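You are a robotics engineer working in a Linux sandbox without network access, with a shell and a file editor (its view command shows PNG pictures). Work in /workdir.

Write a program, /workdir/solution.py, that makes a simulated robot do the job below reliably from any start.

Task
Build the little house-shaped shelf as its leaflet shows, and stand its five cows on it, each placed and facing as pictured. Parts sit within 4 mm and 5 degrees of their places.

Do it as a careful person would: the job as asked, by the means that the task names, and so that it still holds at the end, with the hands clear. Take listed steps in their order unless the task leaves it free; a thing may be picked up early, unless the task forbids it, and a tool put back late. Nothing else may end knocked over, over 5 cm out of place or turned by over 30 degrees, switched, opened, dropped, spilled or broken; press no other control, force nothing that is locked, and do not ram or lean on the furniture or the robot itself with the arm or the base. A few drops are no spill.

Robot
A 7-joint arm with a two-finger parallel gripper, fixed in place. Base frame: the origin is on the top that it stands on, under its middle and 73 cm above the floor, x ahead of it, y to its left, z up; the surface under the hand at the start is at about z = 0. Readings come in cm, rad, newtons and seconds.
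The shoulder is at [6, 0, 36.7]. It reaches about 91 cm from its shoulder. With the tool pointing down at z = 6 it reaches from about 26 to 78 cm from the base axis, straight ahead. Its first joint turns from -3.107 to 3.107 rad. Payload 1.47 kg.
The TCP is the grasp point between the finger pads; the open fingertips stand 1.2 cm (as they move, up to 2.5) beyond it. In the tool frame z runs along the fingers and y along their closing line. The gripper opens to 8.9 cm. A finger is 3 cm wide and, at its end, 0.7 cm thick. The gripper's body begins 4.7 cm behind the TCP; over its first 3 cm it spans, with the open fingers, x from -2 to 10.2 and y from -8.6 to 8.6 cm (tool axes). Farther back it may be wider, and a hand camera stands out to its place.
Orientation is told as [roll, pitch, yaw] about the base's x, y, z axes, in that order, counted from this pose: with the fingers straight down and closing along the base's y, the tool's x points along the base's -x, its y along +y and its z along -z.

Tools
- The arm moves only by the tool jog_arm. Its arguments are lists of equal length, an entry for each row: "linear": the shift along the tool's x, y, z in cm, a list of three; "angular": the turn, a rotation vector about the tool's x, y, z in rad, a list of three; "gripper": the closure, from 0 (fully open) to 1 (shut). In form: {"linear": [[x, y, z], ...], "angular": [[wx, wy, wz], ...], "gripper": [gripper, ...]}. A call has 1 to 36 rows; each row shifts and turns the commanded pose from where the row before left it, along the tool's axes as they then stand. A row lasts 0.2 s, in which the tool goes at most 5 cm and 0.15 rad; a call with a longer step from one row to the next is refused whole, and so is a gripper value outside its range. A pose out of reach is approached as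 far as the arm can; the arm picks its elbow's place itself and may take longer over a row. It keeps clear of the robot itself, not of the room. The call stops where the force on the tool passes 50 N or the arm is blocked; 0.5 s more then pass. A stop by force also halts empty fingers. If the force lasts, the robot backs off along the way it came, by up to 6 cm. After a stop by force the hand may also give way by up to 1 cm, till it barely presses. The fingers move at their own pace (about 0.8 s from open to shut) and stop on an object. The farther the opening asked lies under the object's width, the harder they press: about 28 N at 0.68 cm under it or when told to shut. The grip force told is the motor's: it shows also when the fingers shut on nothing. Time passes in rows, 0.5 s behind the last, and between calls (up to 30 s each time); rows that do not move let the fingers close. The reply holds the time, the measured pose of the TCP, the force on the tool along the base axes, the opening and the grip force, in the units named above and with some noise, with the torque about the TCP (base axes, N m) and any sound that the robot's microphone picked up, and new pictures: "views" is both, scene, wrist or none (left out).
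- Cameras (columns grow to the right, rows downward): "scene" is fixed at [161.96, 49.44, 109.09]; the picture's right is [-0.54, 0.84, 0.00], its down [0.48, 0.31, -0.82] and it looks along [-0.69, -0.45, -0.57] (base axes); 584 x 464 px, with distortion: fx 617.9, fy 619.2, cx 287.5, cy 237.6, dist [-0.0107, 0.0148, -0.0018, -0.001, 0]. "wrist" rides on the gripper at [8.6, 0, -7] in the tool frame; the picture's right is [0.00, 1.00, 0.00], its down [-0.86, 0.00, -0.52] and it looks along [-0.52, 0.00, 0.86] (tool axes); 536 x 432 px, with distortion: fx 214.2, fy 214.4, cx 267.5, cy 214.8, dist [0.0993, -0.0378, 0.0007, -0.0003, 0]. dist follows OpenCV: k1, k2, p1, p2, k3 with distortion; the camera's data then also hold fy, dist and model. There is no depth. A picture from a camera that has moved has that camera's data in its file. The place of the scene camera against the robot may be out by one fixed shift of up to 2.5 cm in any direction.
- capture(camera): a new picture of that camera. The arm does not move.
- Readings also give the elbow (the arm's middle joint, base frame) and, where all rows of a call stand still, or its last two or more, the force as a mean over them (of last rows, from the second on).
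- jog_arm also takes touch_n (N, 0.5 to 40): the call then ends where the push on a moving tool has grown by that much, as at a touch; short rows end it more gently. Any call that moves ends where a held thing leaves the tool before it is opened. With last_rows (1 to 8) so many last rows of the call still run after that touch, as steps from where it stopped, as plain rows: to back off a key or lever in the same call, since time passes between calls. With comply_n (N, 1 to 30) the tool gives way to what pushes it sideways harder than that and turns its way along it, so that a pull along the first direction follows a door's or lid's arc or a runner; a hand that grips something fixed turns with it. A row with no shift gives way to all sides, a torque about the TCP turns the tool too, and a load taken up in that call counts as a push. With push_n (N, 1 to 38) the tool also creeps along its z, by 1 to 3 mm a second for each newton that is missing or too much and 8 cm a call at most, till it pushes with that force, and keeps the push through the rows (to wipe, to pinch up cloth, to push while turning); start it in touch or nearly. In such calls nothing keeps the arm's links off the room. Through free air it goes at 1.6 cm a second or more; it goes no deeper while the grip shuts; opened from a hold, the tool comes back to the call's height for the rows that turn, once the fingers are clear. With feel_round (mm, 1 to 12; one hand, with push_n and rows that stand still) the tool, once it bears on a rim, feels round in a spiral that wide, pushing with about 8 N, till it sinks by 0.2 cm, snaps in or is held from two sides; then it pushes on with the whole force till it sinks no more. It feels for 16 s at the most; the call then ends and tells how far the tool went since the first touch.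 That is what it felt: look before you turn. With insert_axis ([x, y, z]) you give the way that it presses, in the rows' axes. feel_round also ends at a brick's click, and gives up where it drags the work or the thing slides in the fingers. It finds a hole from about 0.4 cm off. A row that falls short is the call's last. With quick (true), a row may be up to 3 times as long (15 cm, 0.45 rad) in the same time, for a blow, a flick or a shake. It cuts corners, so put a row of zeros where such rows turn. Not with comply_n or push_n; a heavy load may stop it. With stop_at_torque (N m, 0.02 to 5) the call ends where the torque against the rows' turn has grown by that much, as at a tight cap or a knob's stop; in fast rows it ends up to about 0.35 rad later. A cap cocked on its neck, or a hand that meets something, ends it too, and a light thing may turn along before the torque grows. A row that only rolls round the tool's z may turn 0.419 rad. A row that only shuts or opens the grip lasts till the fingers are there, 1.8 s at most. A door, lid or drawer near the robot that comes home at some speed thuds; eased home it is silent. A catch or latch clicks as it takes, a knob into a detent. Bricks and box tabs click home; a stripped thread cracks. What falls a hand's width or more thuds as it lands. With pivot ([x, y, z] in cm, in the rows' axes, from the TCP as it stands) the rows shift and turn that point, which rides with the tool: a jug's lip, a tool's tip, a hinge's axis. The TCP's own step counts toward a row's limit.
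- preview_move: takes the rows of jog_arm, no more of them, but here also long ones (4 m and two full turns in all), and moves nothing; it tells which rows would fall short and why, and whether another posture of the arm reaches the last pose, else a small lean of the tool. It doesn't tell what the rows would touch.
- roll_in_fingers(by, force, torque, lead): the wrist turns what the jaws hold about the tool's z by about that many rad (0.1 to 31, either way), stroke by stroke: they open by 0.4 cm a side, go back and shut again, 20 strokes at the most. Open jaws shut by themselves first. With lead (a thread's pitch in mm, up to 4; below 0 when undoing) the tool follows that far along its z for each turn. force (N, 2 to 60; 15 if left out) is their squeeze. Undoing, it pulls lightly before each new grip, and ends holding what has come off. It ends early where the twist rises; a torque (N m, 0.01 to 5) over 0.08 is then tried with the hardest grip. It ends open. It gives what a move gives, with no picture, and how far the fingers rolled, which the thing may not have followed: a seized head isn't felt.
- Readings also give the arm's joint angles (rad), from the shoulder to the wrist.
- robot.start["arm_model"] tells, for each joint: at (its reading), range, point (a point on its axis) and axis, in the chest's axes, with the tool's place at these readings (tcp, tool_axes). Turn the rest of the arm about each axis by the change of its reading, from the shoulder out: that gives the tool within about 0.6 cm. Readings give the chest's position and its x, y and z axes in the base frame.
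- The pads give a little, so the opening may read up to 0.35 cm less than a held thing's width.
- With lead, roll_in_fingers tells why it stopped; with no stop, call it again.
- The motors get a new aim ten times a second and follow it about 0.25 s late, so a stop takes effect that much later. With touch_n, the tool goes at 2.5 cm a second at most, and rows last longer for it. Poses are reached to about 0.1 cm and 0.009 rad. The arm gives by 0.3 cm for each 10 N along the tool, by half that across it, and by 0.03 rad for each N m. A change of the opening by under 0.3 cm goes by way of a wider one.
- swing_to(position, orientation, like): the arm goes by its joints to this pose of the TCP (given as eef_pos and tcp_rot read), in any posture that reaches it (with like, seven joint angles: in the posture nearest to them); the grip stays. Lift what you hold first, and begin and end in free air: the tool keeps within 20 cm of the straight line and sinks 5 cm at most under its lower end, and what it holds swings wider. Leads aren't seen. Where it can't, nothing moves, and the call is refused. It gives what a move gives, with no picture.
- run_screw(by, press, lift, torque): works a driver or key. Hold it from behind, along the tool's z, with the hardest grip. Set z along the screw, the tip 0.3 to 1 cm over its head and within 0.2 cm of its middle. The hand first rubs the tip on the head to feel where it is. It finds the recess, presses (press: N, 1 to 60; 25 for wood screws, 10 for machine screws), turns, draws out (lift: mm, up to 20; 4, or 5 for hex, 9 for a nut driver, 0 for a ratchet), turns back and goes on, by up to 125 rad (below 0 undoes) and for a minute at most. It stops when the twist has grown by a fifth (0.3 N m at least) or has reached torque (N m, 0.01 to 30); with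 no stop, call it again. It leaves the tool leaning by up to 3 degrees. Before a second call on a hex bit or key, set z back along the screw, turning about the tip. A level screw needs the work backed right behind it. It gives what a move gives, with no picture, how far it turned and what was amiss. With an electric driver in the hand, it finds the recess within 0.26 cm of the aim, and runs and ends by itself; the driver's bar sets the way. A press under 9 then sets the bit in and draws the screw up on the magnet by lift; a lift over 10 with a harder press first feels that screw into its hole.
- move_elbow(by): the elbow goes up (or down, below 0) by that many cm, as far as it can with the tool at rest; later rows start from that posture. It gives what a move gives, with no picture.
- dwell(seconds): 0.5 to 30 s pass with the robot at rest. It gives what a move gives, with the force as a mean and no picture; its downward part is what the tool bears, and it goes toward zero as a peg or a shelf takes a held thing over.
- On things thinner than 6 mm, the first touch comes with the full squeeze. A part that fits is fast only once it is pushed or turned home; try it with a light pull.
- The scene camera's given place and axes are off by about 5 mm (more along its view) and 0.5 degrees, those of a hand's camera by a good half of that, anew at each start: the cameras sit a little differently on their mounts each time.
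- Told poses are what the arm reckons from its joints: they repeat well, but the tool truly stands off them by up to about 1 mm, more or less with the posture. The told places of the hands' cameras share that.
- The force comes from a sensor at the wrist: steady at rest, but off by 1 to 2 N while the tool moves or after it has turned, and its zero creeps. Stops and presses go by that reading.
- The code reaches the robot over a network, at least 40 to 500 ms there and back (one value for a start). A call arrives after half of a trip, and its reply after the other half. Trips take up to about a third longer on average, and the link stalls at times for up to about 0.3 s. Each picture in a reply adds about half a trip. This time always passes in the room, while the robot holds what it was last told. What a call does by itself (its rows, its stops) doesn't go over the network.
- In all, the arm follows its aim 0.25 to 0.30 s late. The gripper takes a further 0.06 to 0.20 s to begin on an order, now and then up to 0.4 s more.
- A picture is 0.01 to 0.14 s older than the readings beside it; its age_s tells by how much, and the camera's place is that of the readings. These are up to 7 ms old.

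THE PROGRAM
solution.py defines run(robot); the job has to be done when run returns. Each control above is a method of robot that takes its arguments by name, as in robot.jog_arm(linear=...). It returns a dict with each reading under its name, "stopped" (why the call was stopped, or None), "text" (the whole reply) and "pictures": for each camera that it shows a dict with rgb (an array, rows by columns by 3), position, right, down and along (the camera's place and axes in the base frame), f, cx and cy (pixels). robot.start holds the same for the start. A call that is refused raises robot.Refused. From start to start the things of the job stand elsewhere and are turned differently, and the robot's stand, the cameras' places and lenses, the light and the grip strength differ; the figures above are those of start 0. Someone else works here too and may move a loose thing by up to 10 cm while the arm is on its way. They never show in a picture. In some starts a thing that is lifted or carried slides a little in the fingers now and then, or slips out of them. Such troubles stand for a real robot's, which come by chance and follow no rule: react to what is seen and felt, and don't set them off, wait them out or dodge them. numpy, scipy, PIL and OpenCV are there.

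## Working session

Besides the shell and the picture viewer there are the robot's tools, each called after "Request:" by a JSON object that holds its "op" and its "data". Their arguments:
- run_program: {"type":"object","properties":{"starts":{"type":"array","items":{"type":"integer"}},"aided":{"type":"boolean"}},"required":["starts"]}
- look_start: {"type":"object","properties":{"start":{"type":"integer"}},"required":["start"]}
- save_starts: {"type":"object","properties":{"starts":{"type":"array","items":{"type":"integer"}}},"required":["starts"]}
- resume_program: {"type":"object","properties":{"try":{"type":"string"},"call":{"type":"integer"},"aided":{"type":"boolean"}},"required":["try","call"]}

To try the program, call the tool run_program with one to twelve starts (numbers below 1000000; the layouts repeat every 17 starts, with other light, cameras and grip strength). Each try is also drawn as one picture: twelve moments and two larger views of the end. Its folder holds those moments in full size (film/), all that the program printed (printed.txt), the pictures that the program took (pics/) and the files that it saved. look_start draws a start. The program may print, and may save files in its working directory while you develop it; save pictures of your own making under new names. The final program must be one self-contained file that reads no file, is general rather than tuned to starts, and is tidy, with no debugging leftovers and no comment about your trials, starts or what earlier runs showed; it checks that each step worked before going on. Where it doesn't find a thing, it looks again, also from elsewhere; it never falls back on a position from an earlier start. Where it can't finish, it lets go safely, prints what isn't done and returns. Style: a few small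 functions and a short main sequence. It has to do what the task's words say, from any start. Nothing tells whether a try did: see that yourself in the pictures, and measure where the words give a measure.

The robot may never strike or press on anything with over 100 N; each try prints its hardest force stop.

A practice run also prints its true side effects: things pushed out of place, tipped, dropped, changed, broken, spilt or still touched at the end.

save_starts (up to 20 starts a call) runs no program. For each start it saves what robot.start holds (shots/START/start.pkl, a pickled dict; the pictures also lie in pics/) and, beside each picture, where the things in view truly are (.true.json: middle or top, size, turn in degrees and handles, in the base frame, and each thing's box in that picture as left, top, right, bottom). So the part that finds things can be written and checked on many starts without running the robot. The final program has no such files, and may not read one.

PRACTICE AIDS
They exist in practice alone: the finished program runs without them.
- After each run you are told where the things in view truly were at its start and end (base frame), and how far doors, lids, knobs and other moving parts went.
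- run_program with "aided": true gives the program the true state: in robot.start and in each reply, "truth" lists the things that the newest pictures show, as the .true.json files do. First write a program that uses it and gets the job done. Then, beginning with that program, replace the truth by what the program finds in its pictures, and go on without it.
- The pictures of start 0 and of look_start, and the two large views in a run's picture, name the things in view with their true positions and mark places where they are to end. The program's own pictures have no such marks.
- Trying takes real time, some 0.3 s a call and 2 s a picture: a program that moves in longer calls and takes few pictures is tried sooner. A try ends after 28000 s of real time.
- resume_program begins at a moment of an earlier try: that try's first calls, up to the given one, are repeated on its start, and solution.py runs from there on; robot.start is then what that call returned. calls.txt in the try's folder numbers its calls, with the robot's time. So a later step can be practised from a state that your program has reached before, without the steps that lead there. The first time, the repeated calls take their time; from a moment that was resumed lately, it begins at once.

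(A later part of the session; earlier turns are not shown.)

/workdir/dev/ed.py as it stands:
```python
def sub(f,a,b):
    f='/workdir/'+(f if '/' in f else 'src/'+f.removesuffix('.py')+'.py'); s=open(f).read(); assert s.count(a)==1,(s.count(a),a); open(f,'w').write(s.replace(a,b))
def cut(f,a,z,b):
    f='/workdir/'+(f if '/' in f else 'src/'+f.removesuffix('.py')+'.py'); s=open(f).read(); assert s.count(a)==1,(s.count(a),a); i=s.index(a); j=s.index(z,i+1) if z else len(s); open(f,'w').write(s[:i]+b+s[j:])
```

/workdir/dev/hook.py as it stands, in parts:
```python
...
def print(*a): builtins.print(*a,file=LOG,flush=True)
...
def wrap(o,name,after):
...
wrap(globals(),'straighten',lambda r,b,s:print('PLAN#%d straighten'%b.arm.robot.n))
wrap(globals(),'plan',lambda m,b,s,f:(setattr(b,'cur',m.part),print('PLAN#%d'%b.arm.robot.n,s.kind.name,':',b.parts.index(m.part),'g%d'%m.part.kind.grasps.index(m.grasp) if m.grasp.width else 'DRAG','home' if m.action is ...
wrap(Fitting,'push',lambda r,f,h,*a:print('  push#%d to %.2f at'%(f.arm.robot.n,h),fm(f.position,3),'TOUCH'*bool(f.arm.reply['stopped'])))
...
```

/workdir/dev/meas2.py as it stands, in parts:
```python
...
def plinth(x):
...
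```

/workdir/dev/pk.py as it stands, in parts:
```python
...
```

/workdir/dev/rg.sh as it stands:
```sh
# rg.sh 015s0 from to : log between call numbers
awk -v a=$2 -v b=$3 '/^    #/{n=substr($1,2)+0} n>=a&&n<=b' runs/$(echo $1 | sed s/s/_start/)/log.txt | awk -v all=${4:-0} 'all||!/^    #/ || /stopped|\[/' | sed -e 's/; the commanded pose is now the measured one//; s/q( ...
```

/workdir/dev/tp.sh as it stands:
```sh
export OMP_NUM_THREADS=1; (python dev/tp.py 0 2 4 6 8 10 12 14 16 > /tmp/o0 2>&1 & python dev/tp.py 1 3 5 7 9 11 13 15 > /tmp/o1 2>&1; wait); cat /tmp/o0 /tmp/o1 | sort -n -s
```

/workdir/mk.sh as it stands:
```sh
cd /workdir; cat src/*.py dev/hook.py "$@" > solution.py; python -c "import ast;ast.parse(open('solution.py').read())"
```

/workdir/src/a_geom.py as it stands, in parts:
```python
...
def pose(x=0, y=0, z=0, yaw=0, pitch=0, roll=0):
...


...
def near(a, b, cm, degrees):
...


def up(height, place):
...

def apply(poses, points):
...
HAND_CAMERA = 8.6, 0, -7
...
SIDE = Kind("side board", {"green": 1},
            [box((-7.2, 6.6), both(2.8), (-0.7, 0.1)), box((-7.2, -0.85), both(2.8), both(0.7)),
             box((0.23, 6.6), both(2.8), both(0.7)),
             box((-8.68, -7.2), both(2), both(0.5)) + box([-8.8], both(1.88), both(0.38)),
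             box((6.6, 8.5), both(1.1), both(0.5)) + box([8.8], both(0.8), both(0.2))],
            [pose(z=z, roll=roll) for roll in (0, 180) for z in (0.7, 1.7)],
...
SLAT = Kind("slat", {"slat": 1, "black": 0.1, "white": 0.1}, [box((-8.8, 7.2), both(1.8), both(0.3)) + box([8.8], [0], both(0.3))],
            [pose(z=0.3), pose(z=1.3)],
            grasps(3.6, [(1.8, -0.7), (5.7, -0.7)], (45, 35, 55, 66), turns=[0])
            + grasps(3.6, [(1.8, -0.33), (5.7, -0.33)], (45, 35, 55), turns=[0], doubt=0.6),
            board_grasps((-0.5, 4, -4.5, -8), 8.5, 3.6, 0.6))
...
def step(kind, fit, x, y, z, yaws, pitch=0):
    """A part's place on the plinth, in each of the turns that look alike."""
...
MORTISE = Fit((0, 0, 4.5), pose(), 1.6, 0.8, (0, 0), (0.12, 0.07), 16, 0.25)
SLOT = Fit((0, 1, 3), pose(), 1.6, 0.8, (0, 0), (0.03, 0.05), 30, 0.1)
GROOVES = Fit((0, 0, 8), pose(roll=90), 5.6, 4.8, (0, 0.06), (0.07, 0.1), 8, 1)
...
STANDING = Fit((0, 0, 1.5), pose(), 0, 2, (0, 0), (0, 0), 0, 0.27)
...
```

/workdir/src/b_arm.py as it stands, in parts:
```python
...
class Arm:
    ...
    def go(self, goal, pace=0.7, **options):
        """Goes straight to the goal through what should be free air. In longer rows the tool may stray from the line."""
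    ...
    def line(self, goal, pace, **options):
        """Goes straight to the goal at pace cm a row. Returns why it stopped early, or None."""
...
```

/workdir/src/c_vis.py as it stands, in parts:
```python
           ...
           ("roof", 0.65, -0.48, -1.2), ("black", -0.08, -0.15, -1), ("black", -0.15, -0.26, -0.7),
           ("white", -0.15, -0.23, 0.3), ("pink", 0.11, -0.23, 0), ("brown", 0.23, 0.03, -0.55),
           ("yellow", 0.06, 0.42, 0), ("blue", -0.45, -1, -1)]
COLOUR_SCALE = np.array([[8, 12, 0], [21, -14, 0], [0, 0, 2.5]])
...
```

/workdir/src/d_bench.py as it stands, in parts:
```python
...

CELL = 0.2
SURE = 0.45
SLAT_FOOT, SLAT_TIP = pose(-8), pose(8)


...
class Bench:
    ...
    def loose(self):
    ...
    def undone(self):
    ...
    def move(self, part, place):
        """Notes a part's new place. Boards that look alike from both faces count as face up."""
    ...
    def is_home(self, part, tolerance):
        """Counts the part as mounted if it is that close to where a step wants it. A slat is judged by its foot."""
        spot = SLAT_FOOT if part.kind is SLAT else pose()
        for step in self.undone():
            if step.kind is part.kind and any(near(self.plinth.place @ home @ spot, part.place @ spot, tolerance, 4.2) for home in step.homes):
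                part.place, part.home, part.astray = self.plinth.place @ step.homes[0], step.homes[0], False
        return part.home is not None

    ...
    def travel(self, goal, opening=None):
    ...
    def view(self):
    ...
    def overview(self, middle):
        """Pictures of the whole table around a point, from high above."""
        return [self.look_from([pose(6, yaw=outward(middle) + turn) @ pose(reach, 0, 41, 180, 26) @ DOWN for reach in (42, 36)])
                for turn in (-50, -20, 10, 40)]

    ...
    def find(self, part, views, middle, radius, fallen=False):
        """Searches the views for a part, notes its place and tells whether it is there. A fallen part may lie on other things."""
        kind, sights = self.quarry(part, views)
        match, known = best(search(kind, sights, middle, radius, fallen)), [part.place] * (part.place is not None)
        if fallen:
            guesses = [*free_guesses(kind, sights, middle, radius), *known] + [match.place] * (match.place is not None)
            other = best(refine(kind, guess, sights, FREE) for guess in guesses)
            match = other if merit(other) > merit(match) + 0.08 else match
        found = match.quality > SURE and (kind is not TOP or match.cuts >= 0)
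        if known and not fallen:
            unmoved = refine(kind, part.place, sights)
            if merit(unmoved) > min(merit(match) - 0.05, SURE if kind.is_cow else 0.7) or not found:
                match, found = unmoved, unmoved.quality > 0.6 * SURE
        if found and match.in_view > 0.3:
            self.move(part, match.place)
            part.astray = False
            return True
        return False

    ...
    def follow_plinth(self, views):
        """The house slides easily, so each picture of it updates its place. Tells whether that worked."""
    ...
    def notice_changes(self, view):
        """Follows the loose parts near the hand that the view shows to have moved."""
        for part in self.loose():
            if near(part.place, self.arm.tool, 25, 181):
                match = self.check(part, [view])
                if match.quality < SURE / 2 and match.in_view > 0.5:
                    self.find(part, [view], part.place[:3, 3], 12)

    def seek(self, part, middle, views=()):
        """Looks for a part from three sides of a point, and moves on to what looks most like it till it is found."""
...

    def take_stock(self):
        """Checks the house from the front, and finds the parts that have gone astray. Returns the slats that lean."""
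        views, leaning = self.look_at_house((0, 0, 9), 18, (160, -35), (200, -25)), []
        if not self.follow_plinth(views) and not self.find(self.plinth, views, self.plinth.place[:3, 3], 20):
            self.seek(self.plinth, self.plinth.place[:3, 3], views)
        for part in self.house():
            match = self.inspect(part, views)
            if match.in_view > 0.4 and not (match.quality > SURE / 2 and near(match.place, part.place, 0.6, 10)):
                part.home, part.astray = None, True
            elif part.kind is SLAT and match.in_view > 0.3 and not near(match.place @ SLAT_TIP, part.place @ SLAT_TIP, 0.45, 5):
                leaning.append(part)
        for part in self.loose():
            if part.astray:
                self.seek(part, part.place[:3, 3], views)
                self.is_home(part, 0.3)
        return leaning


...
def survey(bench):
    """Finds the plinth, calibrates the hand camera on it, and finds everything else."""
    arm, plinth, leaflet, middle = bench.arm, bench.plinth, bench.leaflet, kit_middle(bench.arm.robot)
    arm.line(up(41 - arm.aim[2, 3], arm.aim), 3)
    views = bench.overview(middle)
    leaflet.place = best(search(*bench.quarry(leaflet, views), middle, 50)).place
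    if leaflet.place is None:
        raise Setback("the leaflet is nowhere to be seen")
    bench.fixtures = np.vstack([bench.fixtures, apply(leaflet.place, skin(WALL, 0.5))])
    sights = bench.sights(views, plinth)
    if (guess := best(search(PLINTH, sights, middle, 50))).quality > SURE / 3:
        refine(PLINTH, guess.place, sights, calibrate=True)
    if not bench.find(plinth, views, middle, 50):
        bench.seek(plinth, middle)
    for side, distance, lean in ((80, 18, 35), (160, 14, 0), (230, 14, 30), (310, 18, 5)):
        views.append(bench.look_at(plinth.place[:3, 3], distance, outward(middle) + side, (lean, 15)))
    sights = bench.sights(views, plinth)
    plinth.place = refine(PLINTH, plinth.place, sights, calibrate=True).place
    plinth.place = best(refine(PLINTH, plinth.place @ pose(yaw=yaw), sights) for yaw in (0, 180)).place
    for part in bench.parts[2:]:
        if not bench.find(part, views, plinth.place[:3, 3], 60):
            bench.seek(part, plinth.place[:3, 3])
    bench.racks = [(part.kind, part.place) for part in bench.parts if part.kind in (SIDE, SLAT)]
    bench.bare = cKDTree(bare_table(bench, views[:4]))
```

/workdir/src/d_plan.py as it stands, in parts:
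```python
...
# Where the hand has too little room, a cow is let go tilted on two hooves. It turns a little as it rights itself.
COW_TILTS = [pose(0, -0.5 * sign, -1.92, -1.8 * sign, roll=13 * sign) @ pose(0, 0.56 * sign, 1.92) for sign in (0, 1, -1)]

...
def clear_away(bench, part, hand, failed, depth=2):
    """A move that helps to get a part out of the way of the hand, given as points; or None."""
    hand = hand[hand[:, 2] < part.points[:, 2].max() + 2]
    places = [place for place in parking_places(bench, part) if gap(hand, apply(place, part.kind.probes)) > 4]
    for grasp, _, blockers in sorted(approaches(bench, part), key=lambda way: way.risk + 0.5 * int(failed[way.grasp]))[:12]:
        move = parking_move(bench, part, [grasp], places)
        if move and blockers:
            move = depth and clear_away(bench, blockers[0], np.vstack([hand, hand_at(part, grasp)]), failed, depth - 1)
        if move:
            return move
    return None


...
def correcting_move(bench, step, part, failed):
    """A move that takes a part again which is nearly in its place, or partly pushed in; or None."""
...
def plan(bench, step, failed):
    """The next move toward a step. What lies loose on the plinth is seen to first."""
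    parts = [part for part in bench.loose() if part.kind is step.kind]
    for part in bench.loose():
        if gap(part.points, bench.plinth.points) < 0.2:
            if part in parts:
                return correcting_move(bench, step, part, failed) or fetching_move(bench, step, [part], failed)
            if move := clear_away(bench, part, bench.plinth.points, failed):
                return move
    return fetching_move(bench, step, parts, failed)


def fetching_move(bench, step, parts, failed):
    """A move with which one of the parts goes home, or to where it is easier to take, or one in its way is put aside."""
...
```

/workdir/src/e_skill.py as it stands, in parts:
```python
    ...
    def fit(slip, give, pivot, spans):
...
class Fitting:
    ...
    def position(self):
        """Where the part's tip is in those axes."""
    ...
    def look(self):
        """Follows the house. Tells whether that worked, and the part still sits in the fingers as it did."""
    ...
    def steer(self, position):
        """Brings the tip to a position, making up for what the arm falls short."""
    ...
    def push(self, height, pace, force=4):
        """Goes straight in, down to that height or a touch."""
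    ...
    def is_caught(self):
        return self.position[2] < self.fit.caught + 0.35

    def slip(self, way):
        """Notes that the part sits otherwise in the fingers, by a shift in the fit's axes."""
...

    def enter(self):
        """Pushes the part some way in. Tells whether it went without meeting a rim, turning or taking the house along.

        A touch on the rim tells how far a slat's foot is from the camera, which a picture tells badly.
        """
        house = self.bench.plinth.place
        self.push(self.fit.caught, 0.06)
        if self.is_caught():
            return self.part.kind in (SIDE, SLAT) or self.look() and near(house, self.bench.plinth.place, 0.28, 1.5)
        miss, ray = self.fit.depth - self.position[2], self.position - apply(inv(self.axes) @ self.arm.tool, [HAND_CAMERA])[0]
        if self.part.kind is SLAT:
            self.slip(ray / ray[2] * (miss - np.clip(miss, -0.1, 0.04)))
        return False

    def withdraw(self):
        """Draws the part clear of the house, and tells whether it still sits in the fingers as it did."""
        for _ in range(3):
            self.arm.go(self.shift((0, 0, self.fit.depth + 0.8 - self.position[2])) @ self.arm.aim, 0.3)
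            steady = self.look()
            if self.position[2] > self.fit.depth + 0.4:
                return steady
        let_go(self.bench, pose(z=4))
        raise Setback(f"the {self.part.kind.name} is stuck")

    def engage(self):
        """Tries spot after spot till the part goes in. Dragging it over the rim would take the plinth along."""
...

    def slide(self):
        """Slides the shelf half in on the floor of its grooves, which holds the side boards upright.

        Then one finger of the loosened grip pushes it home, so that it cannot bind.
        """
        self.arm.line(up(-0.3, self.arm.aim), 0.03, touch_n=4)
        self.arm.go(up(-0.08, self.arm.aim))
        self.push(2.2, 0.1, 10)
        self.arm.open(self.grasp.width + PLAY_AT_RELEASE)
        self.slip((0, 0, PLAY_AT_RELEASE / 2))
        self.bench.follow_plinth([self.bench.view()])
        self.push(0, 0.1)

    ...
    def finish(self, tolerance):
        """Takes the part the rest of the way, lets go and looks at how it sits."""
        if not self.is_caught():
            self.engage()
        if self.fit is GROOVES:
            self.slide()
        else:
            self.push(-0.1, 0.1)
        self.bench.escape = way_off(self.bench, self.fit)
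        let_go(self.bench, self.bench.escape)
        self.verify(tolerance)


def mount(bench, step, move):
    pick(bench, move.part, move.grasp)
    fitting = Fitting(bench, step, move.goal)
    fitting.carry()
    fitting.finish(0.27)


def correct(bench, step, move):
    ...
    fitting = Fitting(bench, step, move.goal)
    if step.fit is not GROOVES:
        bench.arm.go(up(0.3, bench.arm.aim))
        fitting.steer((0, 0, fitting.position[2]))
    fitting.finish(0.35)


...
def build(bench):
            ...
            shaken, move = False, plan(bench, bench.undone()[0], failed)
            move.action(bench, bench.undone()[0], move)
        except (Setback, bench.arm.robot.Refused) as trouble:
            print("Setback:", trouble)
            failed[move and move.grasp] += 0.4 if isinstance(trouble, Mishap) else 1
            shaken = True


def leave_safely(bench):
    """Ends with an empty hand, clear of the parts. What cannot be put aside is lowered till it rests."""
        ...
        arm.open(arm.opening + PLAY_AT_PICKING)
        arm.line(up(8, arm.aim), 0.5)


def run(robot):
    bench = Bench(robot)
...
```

```bash
cd /workdir/dev && cat > p.py <<'EOF'
from ed import *
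# shelf
cut('e_skill','    def enter(self):','    def withdraw(self):','''    def bear_down(self):
        """Presses the shelf on the floor of its grooves, which holds the side boards upright."""
        self.arm.line(up(-0.3, self.arm.aim), 0.03, touch_n=4)
        self.arm.go(up(-0.08, self.arm.aim))

    def enter(self):
        """Pushes the part some way in. Tells whether it went without meeting a rim, turning or taking the house along.

        A touch on the rim tells how far a slat's foot is from the camera, which a picture tells badly.
        """
        bench, house = self.bench, self.bench.plinth.place
        self.push(self.fit.caught, 0.06)
        if self.fit is SLOT and not self.is_caught():
            miss, ray = self.fit.depth - self.position[2], self.position - apply(inv(self.axes) @ self.arm.tool, [HAND_CAMERA])[0]
            self.slip(ray / ray[2] * (miss - np.clip(miss, -0.1, 0.04)))
        entered = self.is_caught() and (self.fit in (MORTISE, SLOT) or self.look() and near(house, bench.plinth.place, 0.28, 1.5))
        if self.fit is not GROOVES or not entered:
            return entered
        self.bear_down()
        self.push(self.fit.caught - 1, 0.1, 10)
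        return bench.follow_plinth([bench.view()]) and near(house, bench.plinth.place, 0.4, 2)

''')
sub('e_skill','self.fit in (MORTISE, SLOT) or','self.part.kind in (SIDE, SLAT) or')
sub('e_skill','return self.position[2] < self.fit.caught + 0.35','return self.position[2] < self.fit.caught + (0.18 if self.fit is GROOVES else 0.35)')
cut('e_skill','    def slide(self):','        self.push(2.2','''    def slide(self):
        """Slides the shelf half in. Then one finger of the loosened grip pushes it home, so that it cannot bind."""
''')
sub('e_skill','''        if not self.is_caught():
            self.engage()
''','''        if self.fit is STANDING:
            self.steer((0, 0, min(0.45, self.position[2])))
        elif not self.is_caught():
            self.engage()
''')
sub('e_skill','''    if step.fit is not GROOVES:
        bench.arm.go''','''    if step.fit is GROOVES:
        fitting.bear_down()
    else:
        bench.arm.go''')
sub('e_skill','finish(0.27)','finish(WELL_PLACED)')
sub('e_skill','finish(0.35)','finish(FAIRLY_PLACED)')
sub('d_bench','SURE = 0.45\n','SURE = 0.45\nWELL_PLACED, FAIRLY_PLACED, BARELY_PLACED = (0.27, 4), (0.33, 4.3), (0.39, 4.9)\n')
sub('d_bench','tolerance, 4.2)','*tolerance)')
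sub('d_bench','''    def take_stock(self):''','''    def seek_strays(self, views):
        for part in self.loose():
            if part.astray:
                self.seek(part, part.place[:3, 3], views)
                self.is_home(part, WELL_PLACED)

    def take_stock(self):''')
sub('d_bench','''        for part in self.house():
            match = self.inspect''','''        self.seek_strays(views)
        for part in self.house():
            match = self.inspect''')
sub('d_bench','''        for part in self.loose():
            if part.astray:
                self.seek(part, part.place[:3, 3], views)
                self.is_home(part, 0.3)
''','''        self.seek_strays(views)
''')
sub('d_plan','''    """The next move toward a step. What lies loose on the plinth is seen to first."""''','''    """The next move toward a step, or None if it needs none. What lies loose on the plinth is seen to first."""''')
sub('d_plan','''                return correcting_move(bench, step, part, failed) or fetching_move(bench, step, [part], failed)
''','''                move = correcting_move(bench, step, part, failed)
                return move if move or bench.is_home(part, BARELY_PLACED) else fetching_move(bench, step, [part], failed)
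''')
sub('d_plan','COW_TILTS = [pose(0, -0.5','COW_TILTS = [pose(-0.06, -0.5')
sub('e_skill','''            move.action(bench, bench.undone()[0], move)
''','''            if move:
                move.action(bench, bench.undone()[0], move)
''')
sub('e_skill','''            failed[move and move.grasp] += 0.4 if isinstance(trouble, Mishap) else 1
            shaken = True
''','''            shaken = True
            if move:
                failed[move.grasp] += 0.4 if isinstance(trouble, Mishap) else 1
''')
sub('e_skill','''        arm.line(up(8, arm.aim), 0.5)
''','''        arm.line(up(8, arm.aim), 0.5)
    with suppress(Setback, arm.robot.Refused):
        bench.travel(up(OVERHEAD - arm.first[2, 3], arm.first))
''')
sub('d_bench','CELL = 0.2\n','CELL = 0.2\nOVERHEAD = 41\n')
sub('d_bench','pose(reach, 0, 41, 180, 26)','pose(reach, 0, OVERHEAD, 180, 26)')
sub('d_bench','up(41 - arm.aim','up(OVERHEAD - arm.aim')
sub('d_bench','unmoved.quality > 0.6 * SURE','unmoved.quality > SURE * (0.25 if kind.is_cow else 0.6)')
EOF
python p.py && cd .. && sh mk.sh && cat dev/tc3.py && python dev/tc3.py | grep -v '^ *01[0-9]' | cut -c1-200 | tail -8
```

```text
import sys,re; A=sys.argv[1:]; __name__='x'; exec(open('dev/ov.py').read().replace("open(f).read() for","open(f).read().replace('        self.label =','        self.tone,self.wood=tone-wood,wood; self.label =') for"))
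f2=lambda v,n=2:' '.join(('%5.*f'%(n,x)).replace('0.','.') for x in v); Q={}
for d,n,i in pickle.load(open('/tmp/hover.pkl','rb')):
    b,r=state(d,n); b.arm.rows=lambda *a,**k:None; v=b.view(); p=b.parts[i]; m=b.check(p,[v]); c=p.kind.name[:5]; Q.setdefault(c,[]).append(m.quality)
    S=np.uint8(v.silhouette(p.kind.solids,m.place)); inn=(cv2.erode(S,None,iterations=2)>0)&~v.robot; out=(cv2.dilate(S,None,iterations=7)>cv2.dilate(S,None,iterations=3))&~v.robot
    own=v.coloured(p.kind.colours)
    if c in A or m.quality<.55: print(c,d[5:].replace('_start','s')+':'+n,'q%.2f'%m.quality,'own %.2f out %.2f'%(own[inn].mean(),(own[out]>0).mean()),'|',f2(np.median(v.tone[inn],axis=0)),'|',f2(np.median(v.tone[out],axis=0)),'|',f2(v.wood))
for c,q in Q.items(): print(c,len(q),f2(np.percentile(q,[0,10,25,50])))
pink  019s46:256 q0.00 own 0.00 out 0.00 | -.55 -.02 -.66 | -.54 -.02 -.66 |  .22  .33  4.90
brown 019s47:146 q0.41 own 0.55 out 0.00 |  .18  .10 -.82 | -.03  .07 -.45 |  .27  .26  4.93
brown 019s50:399 q0.21 own 0.45 out 0.00 |  .17  .10 -.80 | -.05  .05 -.42 |  .34  .35  4.58
black 68  .00  .58  .74  .84
pink  65  .00  .49  .73  .84
white 39  .15  .37  .70  .89
brown 52  .00  .31  .64  .78
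yello 32  .63  .72  .80  .84
```

```bash
cd /workdir/dev && cat > p.py <<'EOF'
from ed import *
sub('c_vis','''("white", -0.15, -0.23, 0.3), ("pink", 0.11, -0.23, 0), ("brown", 0.23, 0.03, -0.55),
           ("yellow"''','''("white", -0.15, -0.23, 0.3), ("white", -0.1, -0.15, -0.1), ("pink", 0.11, -0.23, 0),
           ("brown", 0.23, 0.03, -0.55), ("brown", 0.19, 0.1, -0.95), ("yellow"''')
EOF
python p.py && cd .. && python dev/tc3.py | tail -5; cat dev/tv.py | head -30; cat dev/tx.py | head -30
```

```text
black 68  .00  .54  .75  .86
pink  65  .00  .49  .75  .85
white 39  .18  .50  .82  .92
brown 52  .06  .67  .75  .83
yello 32  .63  .72  .79  .84
# offline survey test on saved pictures
import sys,time; A=sys.argv[1:]; __name__='x'
exec(open('dev/ov.py').read())
LAY=pickle.load(open('dev/layouts.pkl','rb'))
def err(k,T,tr):
    key={'plinth':'green pl'}.get(k.name,k.name)
    t=min([t for t in tr if key in t['name']],key=lambda t:norm(t['centre'][:2]-T[:2,3]),default=tr[0])
    y=np.degrees(np.arctan2(T[1,0],T[0,0]))-t['yaw']-{'side board':180,'slat':90,'leaflet':90}.get(k.name,0); m=180 if k in(SHELF,TOP,ROOF) else 360
    return norm(t['centre'][:2]-T[:2,3]),(y+m/2)%m-m/2,T[2,2],T[2,3]
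for d in A:
    ns=[f[-7:-4] for f in sorted(glob.glob(d+'/r[0-9]*.pkl'))][:8 if d[5:8]>'008' else 4]; b,_=state(d,ns[0]) if d[5:8]>'008' else state('runs/011_start6',sorted(glob.glob('runs/011_start6/r[0-9]*.pkl'))[0][-7:-4])
    b.arm.rows=lambda *a,**k:None; V=[]; tr=LAY[int(d.split('start')[1])%17]; t0=time.time(); o=[]
    for n in ns:
        r=pickle.load(open(f'{d}/r{n}.pkl','rb')); b.arm.reply=r if isinstance(r,dict) else r[0]; V.append(b.view())
    mid=np.array([t for t in tr if 'green pl' in t['name']][0]['centre'])
    for p in [b.leaflet,b.plinth]+b.parts[2:]:
        S=b.sights(V[:4] if p in b.parts[:2] else V,p); m=best(search(p.kind,S,mid,50))
        if p is b.plinth:
            S=b.sights(V,p); m=refine(PLINTH,m.place,S,calibrate=True); ms=[refine(PLINTH,m.place@pose(yaw=y),S) for y in (0,180)]; m=best(ms); o.append('cuts %.2f %.2f'%(ms[0].cuts,ms[1].cuts))
        p.place=m.place; e=err(p.kind,m.place,tr)
        if m.quality<.7 or e[0]>.6 or abs(e[1])>5 or e[2]<.9 or (p.kind in(SIDE,SLAT) and e[3]<1): o.append('%s q%.2f v%.2f e%.1f %.0f up%.0f z%.1f'%(p.kind.name[:5],*m[1:3],*e))
    print(d[5:],round(time.time()-t0),' | '.join(o),flush=True)
# right and wrong identifications of the green boards in the survey pictures
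import sys,time; A=sys.argv[1:]; __name__='x'
exec(open('dev/ov.py').read())
LAY=pickle.load(open('dev/layouts.pkl','rb'))
for d in A:
    ns=[f[-7:-4] for f in sorted(glob.glob(d+'/r[0-9][0-9][0-9].pkl'))][:9]; b,_=state(d,ns[8]); b.arm.rows=lambda *a,**k:None; V=[]; tr=LAY[int(d.split('start')[1])%17]
    for n in ns[:8]: b.arm.reply=pickle.load(open(f'{d}/r{n}.pkl','rb'))[0]; V.append(b.view())
    for p in b.parts[3:]: p.place=None
    o=[]
    for p in b.parts[3:6]:
        ms=search(p.kind,b.sights(V,p),b.plinth.place[:3,3],60)
        right=lambda m:any(p.kind.name in t['name'] and norm(t['centre'][:2]-m.place[:2,3])<1.2 for t in tr)
        o.append(p.kind.name[:3]+' %.2f %.2f %.2f'%best(filter(right,ms))[1:]+' / %.2f %.2f %.2f'%best(m for m in ms if not right(m))[1:])
    print(d[5:],' | '.join(o).replace('0.','.'),flush=True)
```

```bash
cd /workdir && (python dev/tv.py runs/019_start3[5-9] runs/019_start40 > /tmp/tv1 2>&1 & python dev/tv.py runs/019_start4[2-7] runs/019_start50 > /tmp/tv2 2>&1; wait); cat /tmp/tv1 /tmp/tv2 | sed 's/leafl[^|]*| //; s/\([ (q-]\)0\./\1./g' | cut -c1-170
```

```text
019_start35 43 cuts .75 .04
019_start36 40 cuts .75 .03
019_start37 42 cuts .75 .04 | side  q.67 v1.00 e0.1 0 up1 z1.7 | black q.58 v1.00 e0.1 1 up1 z2.4
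019_start38 43 cuts .75 .03
019_start39 43 cuts .75 .03
019_start40 43 cuts .75 .05
019_start42 44 cuts .75 .04 | shelf q.68 v1.00 e0.1 0 up1 z0.5
019_start44 42 cuts .74 .10
019_start45 43 cuts .74 .03
019_start46 42 cuts .75 .12
019_start47 44 cuts .75 .07
019_start50 42 cuts .75 .03 | side  q.69 v1.00 e0.1 0 up1 z1.7 | black q.62 v1.00 e0.1 -1 up1 z2.4
```

```bash
cd /workdir && grep -n -e '^PLAN' -e '^Setback' runs/019_start37/log.txt | sed -n '8,22p' | cut -c1-70
```

```text
231:PLAN#181 pink cow : 11 g157 park(36 -0 2)
254:PLAN#200 pink cow : 11 g4 home
298:PLAN#237 shelf board : 6 g1 home
349:PLAN#273 slat : 7 g0 home
406:PLAN#310 slat : 8 g0 home
461:PLAN#348 slat : 9 g0 home
477:Setback: the part slipped out of the fingers
508:PLAN#382 slat : 9 g0 home
885:Setback: the slat does not go in
914:PLAN#652 slat : 9 g5 home
980:PLAN#690 brown cow : 12 g10 park(45 -10 2)
1016:PLAN#714 brown cow : 12 g4 home
1065:PLAN#747 white cow : 13 g12 park(45 -10 2)
1100:PLAN#769 white cow : 13 g4 home
1153:PLAN#803 top board : 5 g8 home
```

```bash
cd /workdir && sh mk.sh; sh dev/rg.sh 019s37 360 480 | grep -v '^#' | cut -c1-130 | head -50; echo ...; sh dev/rg.sh 019s37 652 690 | grep -v '^#' | cut -c1-120|head -20
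```

```text
Setback: the part slipped out of the fingers
stock#368 side  3 q0.97 v0.50 (-.02 -.03 .05)(.3 .0 .7)
stock#368 side  4 q0.94 v0.53 (.02 .00 .04)(.4 -.0 -.6)
stock#368 shelf 6 q0.93 v0.34 (.00 .11 .03)(.2 -.0 -.5)
stock#368 slat 7 q0.81 v0.50 (.04 -.02 .01)(.2 .2 .0)
stock#368 slat 8 q0.89 v0.50 (-.00 -.03 -.03)(.2 .0 .0)
stock#368 pink  11 q0.90 v0.57 (-.15 .06 .04)(.3 -.3 .8)
stock#368 black 14 q0.87 v0.61 (.10 -.23 -.05)(-.1 -.3 1.3)
find#382 slat True FALLEN q0.95 v1.00 (10.4 -25.0 1.1)(-142 4 1) [([50.0, -30.0, 9.3], 3.0, 0), ([39.6, -30.6, 9.3], 3.0, 0), ([10
PLAN#382 slat : 9 g0 home
check#385 slat q0.99 v0.83 c0.00 (.03 .03 .00)(-.0 -.0 .1)
find#385 slat True  q0.99 v0.83 (-.03 -.03 .00)(.0 .0 .1) 
check#389 slat q0.80 v0.50 c0.00 (-.03 .02 .01)(-.0 .0 .2)
hold#396 q0.68/0.85 v0.52 (.06 -.04 -.09)(-1.3 -.0 -.0)
house#396 q0.00 v0.00 (-.00 .00 -.00)(-.0 -.0 .0)
TRUE slat (-.2 4.0 29.4) -5.0 1
hold#398 q0.68/0.85 v0.51 (.00 .02 -.07)(-.7 .0 -.0)
hold#400 q0.74/0.85 v0.53 (.03 -.03 -.05)(-.2 .1 -.0)
house#400 q0.90 v0.04 (.12 -.06 .00)(.0 .0 -.0)
TRUE slat (-.1 3.9 28.4) -5.0 1
hold#403 q0.74/0.80 v0.52 (-.03 .02 .01)(.4 .1 -.0)
TRUE slat (.0 2.8 12.0) -5.0 1
TRUE shelf (-.0 -.5 9.1) .0 0
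hold#407 q0.64/0.74 v0.52 (.00 .08 .06)(.3 -.0 -.0)
push#412 to .80 at (-.003 .028 1.558) TOUCH
TRUE slat (-.1 2.9 11.8) -5.0 1
push#419 to .80 at (.007 -.077 1.479) TOUCH
TRUE slat (-5.2 2.9 9.3) .0 0
TRUE slat (-.1 2.7 11.8) -6.0 1
TRUE shelf (-.0 -.6 9.1) -1.0 0
hold#421 q0.70/0.71 v0.53 (-.01 -.26 .05)(.8 -.0 .0)
push#426 to .80 at (-.024 .004 1.596) TOUCH
TRUE slat (-5.3 2.9 9.3) .0 0
TRUE slat (-.1 2.7 11.8) -5.0 2
hold#428 q0.57/0.64 v0.53 (-.01 -.24 .06)(1.2 .0 -.0)
push#433 to .80 at (-.012 .101 1.567) TOUCH
TRUE slat (-.0 2.9 11.8) -5.0 1
hold#435 q0.75/0.84 v0.52 (-.01 .06 -.13)(-.0 .1 -.0)
push#440 to .80 at (-.057 .067 1.580) TOUCH
TRUE slat (-5.2 2.9 9.3) .0 0
TRUE slat (-.1 2.8 11.8) -5.0 1
hold#442 q0.70/0.75 v0.53 (.01 .07 -.46)(-4.8 -.0 -.0)
push#444 to .80 at (.062 -.042 1.606) TOUCH
TRUE slat (-.0 2.7 11.8) -5.0 1
hold#446 q0.69/0.75 v0.54 (.01 -.00 -.51)(-1.6 -.0 -.0)
push#448 to .80 at (-.031 .073 1.592) TOUCH
TRUE slat (-.0 2.8 11.8) -5.0 1
hold#450 q0.70/0.79 v0.52 (-.01 -.33 -.18)(2.4 .0 .0)
push#455 to .80 at (-.068 -.082 1.582) TOUCH
TRUE slat (-.2 2.7 11.8) -5.0 0
...
house#652 q0.95 v0.85 (-.11 .10 .00)(.0 .0 -.1)
stock#652 side  3 q0.98 v0.50 (-.00 -.05 .04)(.4 .1 .8)
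stock#652 side  4 q0.96 v0.50 (-.01 -.03 .02)(.7 -.0 -.7)
stock#652 shelf 6 q0.93 v0.33 (-.00 -.13 .02)(.1 .1 -1.1)
stock#652 slat 7 q0.91 v0.41 (.05 -.06 -.05)(.5 .2 -.0)
stock#652 slat 8 q0.87 v0.43 (-.02 -.09 -.02)(.7 -.0 .0)
stock#652 pink  11 q0.83 v0.60 (-.18 .05 .03)(.4 -.4 1.1)
stock#652 black 14 q0.87 v0.61 (.13 -.22 -.06)(-.1 -.3 .6)
PLAN#652 slat : 9 g5 home
check#656 slat q1.00 v1.00 c0.00 (-.01 .05 .01)(.0 .0 -.1)
find#656 slat True  q1.00 v1.00 (.01 -.05 .01)(-.0 -.0 -.1) 
check#660 slat q0.99 v0.78 c0.00 (-.03 -.03 -.01)(.0 .0 -.0)
TRUE slat (.0 3.9 29.3) .0 1
house#668 q0.00 v0.00 (.00 .00 .00)(-.0 .0 -.0)
TRUE slat (.1 3.1 11.9) .0 0
push#675 to .80 at (.057 .030 .838) 
push#676 to -.10 at (.018 -.056 -.062) 
TRUE side (8.9 -.4 9.4) .0 0
TRUE side (-8.7 -.6 9.4) .0 0
TRUE slat (-5.2 2.8 9.3) .0 0
```

```bash
cd /workdir && python dev/pk.py runs/019_* | cut -c1-150
```

```text
019_start35 side 2(.05 .01).09 | side 1(.02 -.02).04 | shel 1(-.01 .07)-.04 | slat 1(.02 .04)-.04 | slat 1(-.01 -.07)-.09 | slat 1(-.00 .05)-.10 | top
019_start36 side 1(-.05 -.00).05 | side 1(.06 -.02).02 | shel 2(.03 .03)-.06 | slat 1(-.01 .02)-.07 | slat 1(-.01 .03)-.07 | slat 1(.01 .01)-.06 | top
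019_start37 side 1(-.05 .03).05 | side 1(.02 .01).11 | shel 1(-.00 .05)-.09 | slat 1(.02 .02)-.03 | slat 1(-.01 .09)-.02 | slat 30(.18 .23)1.69 | slat
019_start38 side 1(-.01 .06).06 | side 1(.03 -.02).05 | shel 1(.07 .07)-.10 | slat 1(.01 .08)-.05 | slat 1(.01 -.05)-.02 | slat 1(-.02 -.06)-.02 | top
019_start39 side 1(-.04 -.05).08 | side 1(-.01 -.02).10 | shel 1(-.03 .04).01 | slat 1(-.02 .03)-.01 | slat 1(.01 .05)-.05 | slat 2(-.01 -.01)-.05 | t
019_start40 side 1(-.04 -.01).08 | side 1(-.01 -.03).07 | shel 1(-.03 .04)-.01 | slat 2(-.03 .13).02 | slat 1(-.02 .01)-.01 | slat 1(-.04 -.01)-.03 | 
019_start42 side 1(.05 .01).12 | side 1(.11 .03).10 | shel 1(.04 .07)-.05 | slat 1(.03 .04).05 | slat 2(.01 -.03).02 | slat 1(-.02 .01)-.07 | top 1(.0
019_start44 side 1(.08 .05).04 | side 1(.02 .04).00 | shel 2(-.00 .05).03 | slat 1(.01 -.02)-.06 | slat 1(.04 -.00)-.06 | slat 1(-.00 .05)-.08 | top 1
019_start45 side 1(-.12 -.04).23 | side 1(.01 -.01).06 | shel 1(.07 .08)-.06 | slat 1(-.05 .03)-.05 | slat 1(.04 -.07)-.07 | slat 1(.02 .02).05 | top 
019_start46 side 1(.12 .07).03 | side 1(-.01 -.02).07 | shel 1(-.06 .05)-.09 | slat 2(.05 -.05).01 | slat 2(.01 .08).02 | slat 2(.05 -.04)-.13 | top 1
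019_start47 side 1(-.08 -.04).04 | side 1(.08 .04).01 | shel 1(.07 .02)-.09
019_start50 side 1(-.04 .04).02 | side 1(.06 -.03).02 | shel 1(-.03 .03)-.08 | slat 1(.05 -.03)-.03 | slat 2(.00 -.05).22 | slat 1(.01 -.01)-.08
```

```bash
cd /workdir/dev && cat > p.py <<'EOF'
from ed import *
sub('a_geom','(0.03, 0.05), 30, 0.1)','(0.03, 0.05), 16, 0.1)')
sub('dev/hook.py',"wrap(globals(),'plan',lambda m,b,s,f:(","wrap(globals(),'plan',lambda m,b,s,f:print('PLAN#%d ACCEPT CORRECT'%b.arm.robot.n) if m is None else (")
EOF
python p.py && cd .. && sh mk.sh && python -c "import solution" && sh dev/tp.sh 2>&1 | cut -c1-100 | tail -20
```

```text
0 13 sid:3 sid:6 bla:4 pin:4 she:1 sla:0 sla:15P:0 sla:24P:0 bro:0P:4 whi:4 top:DRAGP:5 yel:13P:0 ro
1 9 sid:2 sid:0 bla:4 pin:4 she:1 sla:0 sla:0 sla:0 bro:19P:4 whi:2P:4 top:8 yel:0 roo:0
2 8 sid:2 sid:0 bla:0P:4 pin:4 she:1 sla:1 sla:15P:0 sla:1 bro:1P:4 whi:4 top:2 yel:0 roo:0
3 8 sid:16P:0 sid:26P:0 bla:4 pin:145P:4 she:1 sla:0 sla:0 sla:0 bro:10P:4 whi:12P:4 top:8 yel:0 roo
4 11 sid:37P:3 sid:DRAGP:16P:0 bla:4 pin:4 she:1 sla:0 sla:0 sla:0 bro:4 whi:2P:4 top:8 yel:0 roo:0
5 8 sid:21P:3 sid:16P:0 bla:4 pin:4 she:1 sla:0 sla:0 sla:1 bro:4 whi:13P:4 top:2 yel:0 roo:0
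6 8 sid:2 sid:0 bla:208P:4 pin:0P:4 she:1 sla:0 sla:0 sla:0 bro:roo0P:4 whi:4 top:8 yel:0 roo:0
7 12 sid:2 sid:0 bla:4 pin:4 she:1 sla:1 sla:15P:1 sla:14P:1 bro:roo0P:35P:4 whi:0P:4 top:0 yel:13P:
8 10 sid:3 sid:16P:0 bla:4 pin:4 she:1 sla:0 sla:15P:0 sla:14P:0 bro:1P:4 whi:4 top:5 yel:1 roo:0
9 10 sid:0 sid:0 bla:0P:4 pin:0P:4 she:1 sla:1 sla:24P:1 sla:23P:1 bro:0P:4 whi:4 top:0 yel:0 roo:3
10 6 sid:0 sid:16P:0 bla:0P:4 pin:4 she:1 sla:0 sla:0 sla:1 bro:4 whi:4 top:0 yel:0 roo:0
11 7 sid:1 sid:0 bla:4 pin:4 she:1 sla:1 sla:24P:1 sla:14P:1 bro:0P:4 whi:4 top:0 yel:0 roo:2
12 13 sid:16P:0 sid:DRAGP:16P:0 bla:4 pin:0P:4 she:1 sla:2 sla:0 sla:0 bro:4 whi:0P:4 top:68P:2 yel:
13 5 sid:0 sid:0 bla:4 pin:4 she:1 sla:0 sla:0 sla:1 bro:4 whi:4 top:2 yel:0 roo:1
14 8 sid:0 sid:3P:6 bla:0P:4 pin:4 she:1 sla:0 sla:1 sla:15P:1 bro:4 whi:0P:4 top:8 yel:0 roo:0
15 17 sid:0 sid:99P:2P:0 bla:4 pin:DRAGP:4 she:1 sla:roo0P:3 sla:0 sla:2 bro:4 whi:0P:4 top:18P:0 ye
16 8 sid:16P:0 sid:16P:0 bla:4 pin:4 she:1 sla:0 sla:1 sla:15P:0 bro:4 whi:13P:4 top:8 yel:0 roo:0
```

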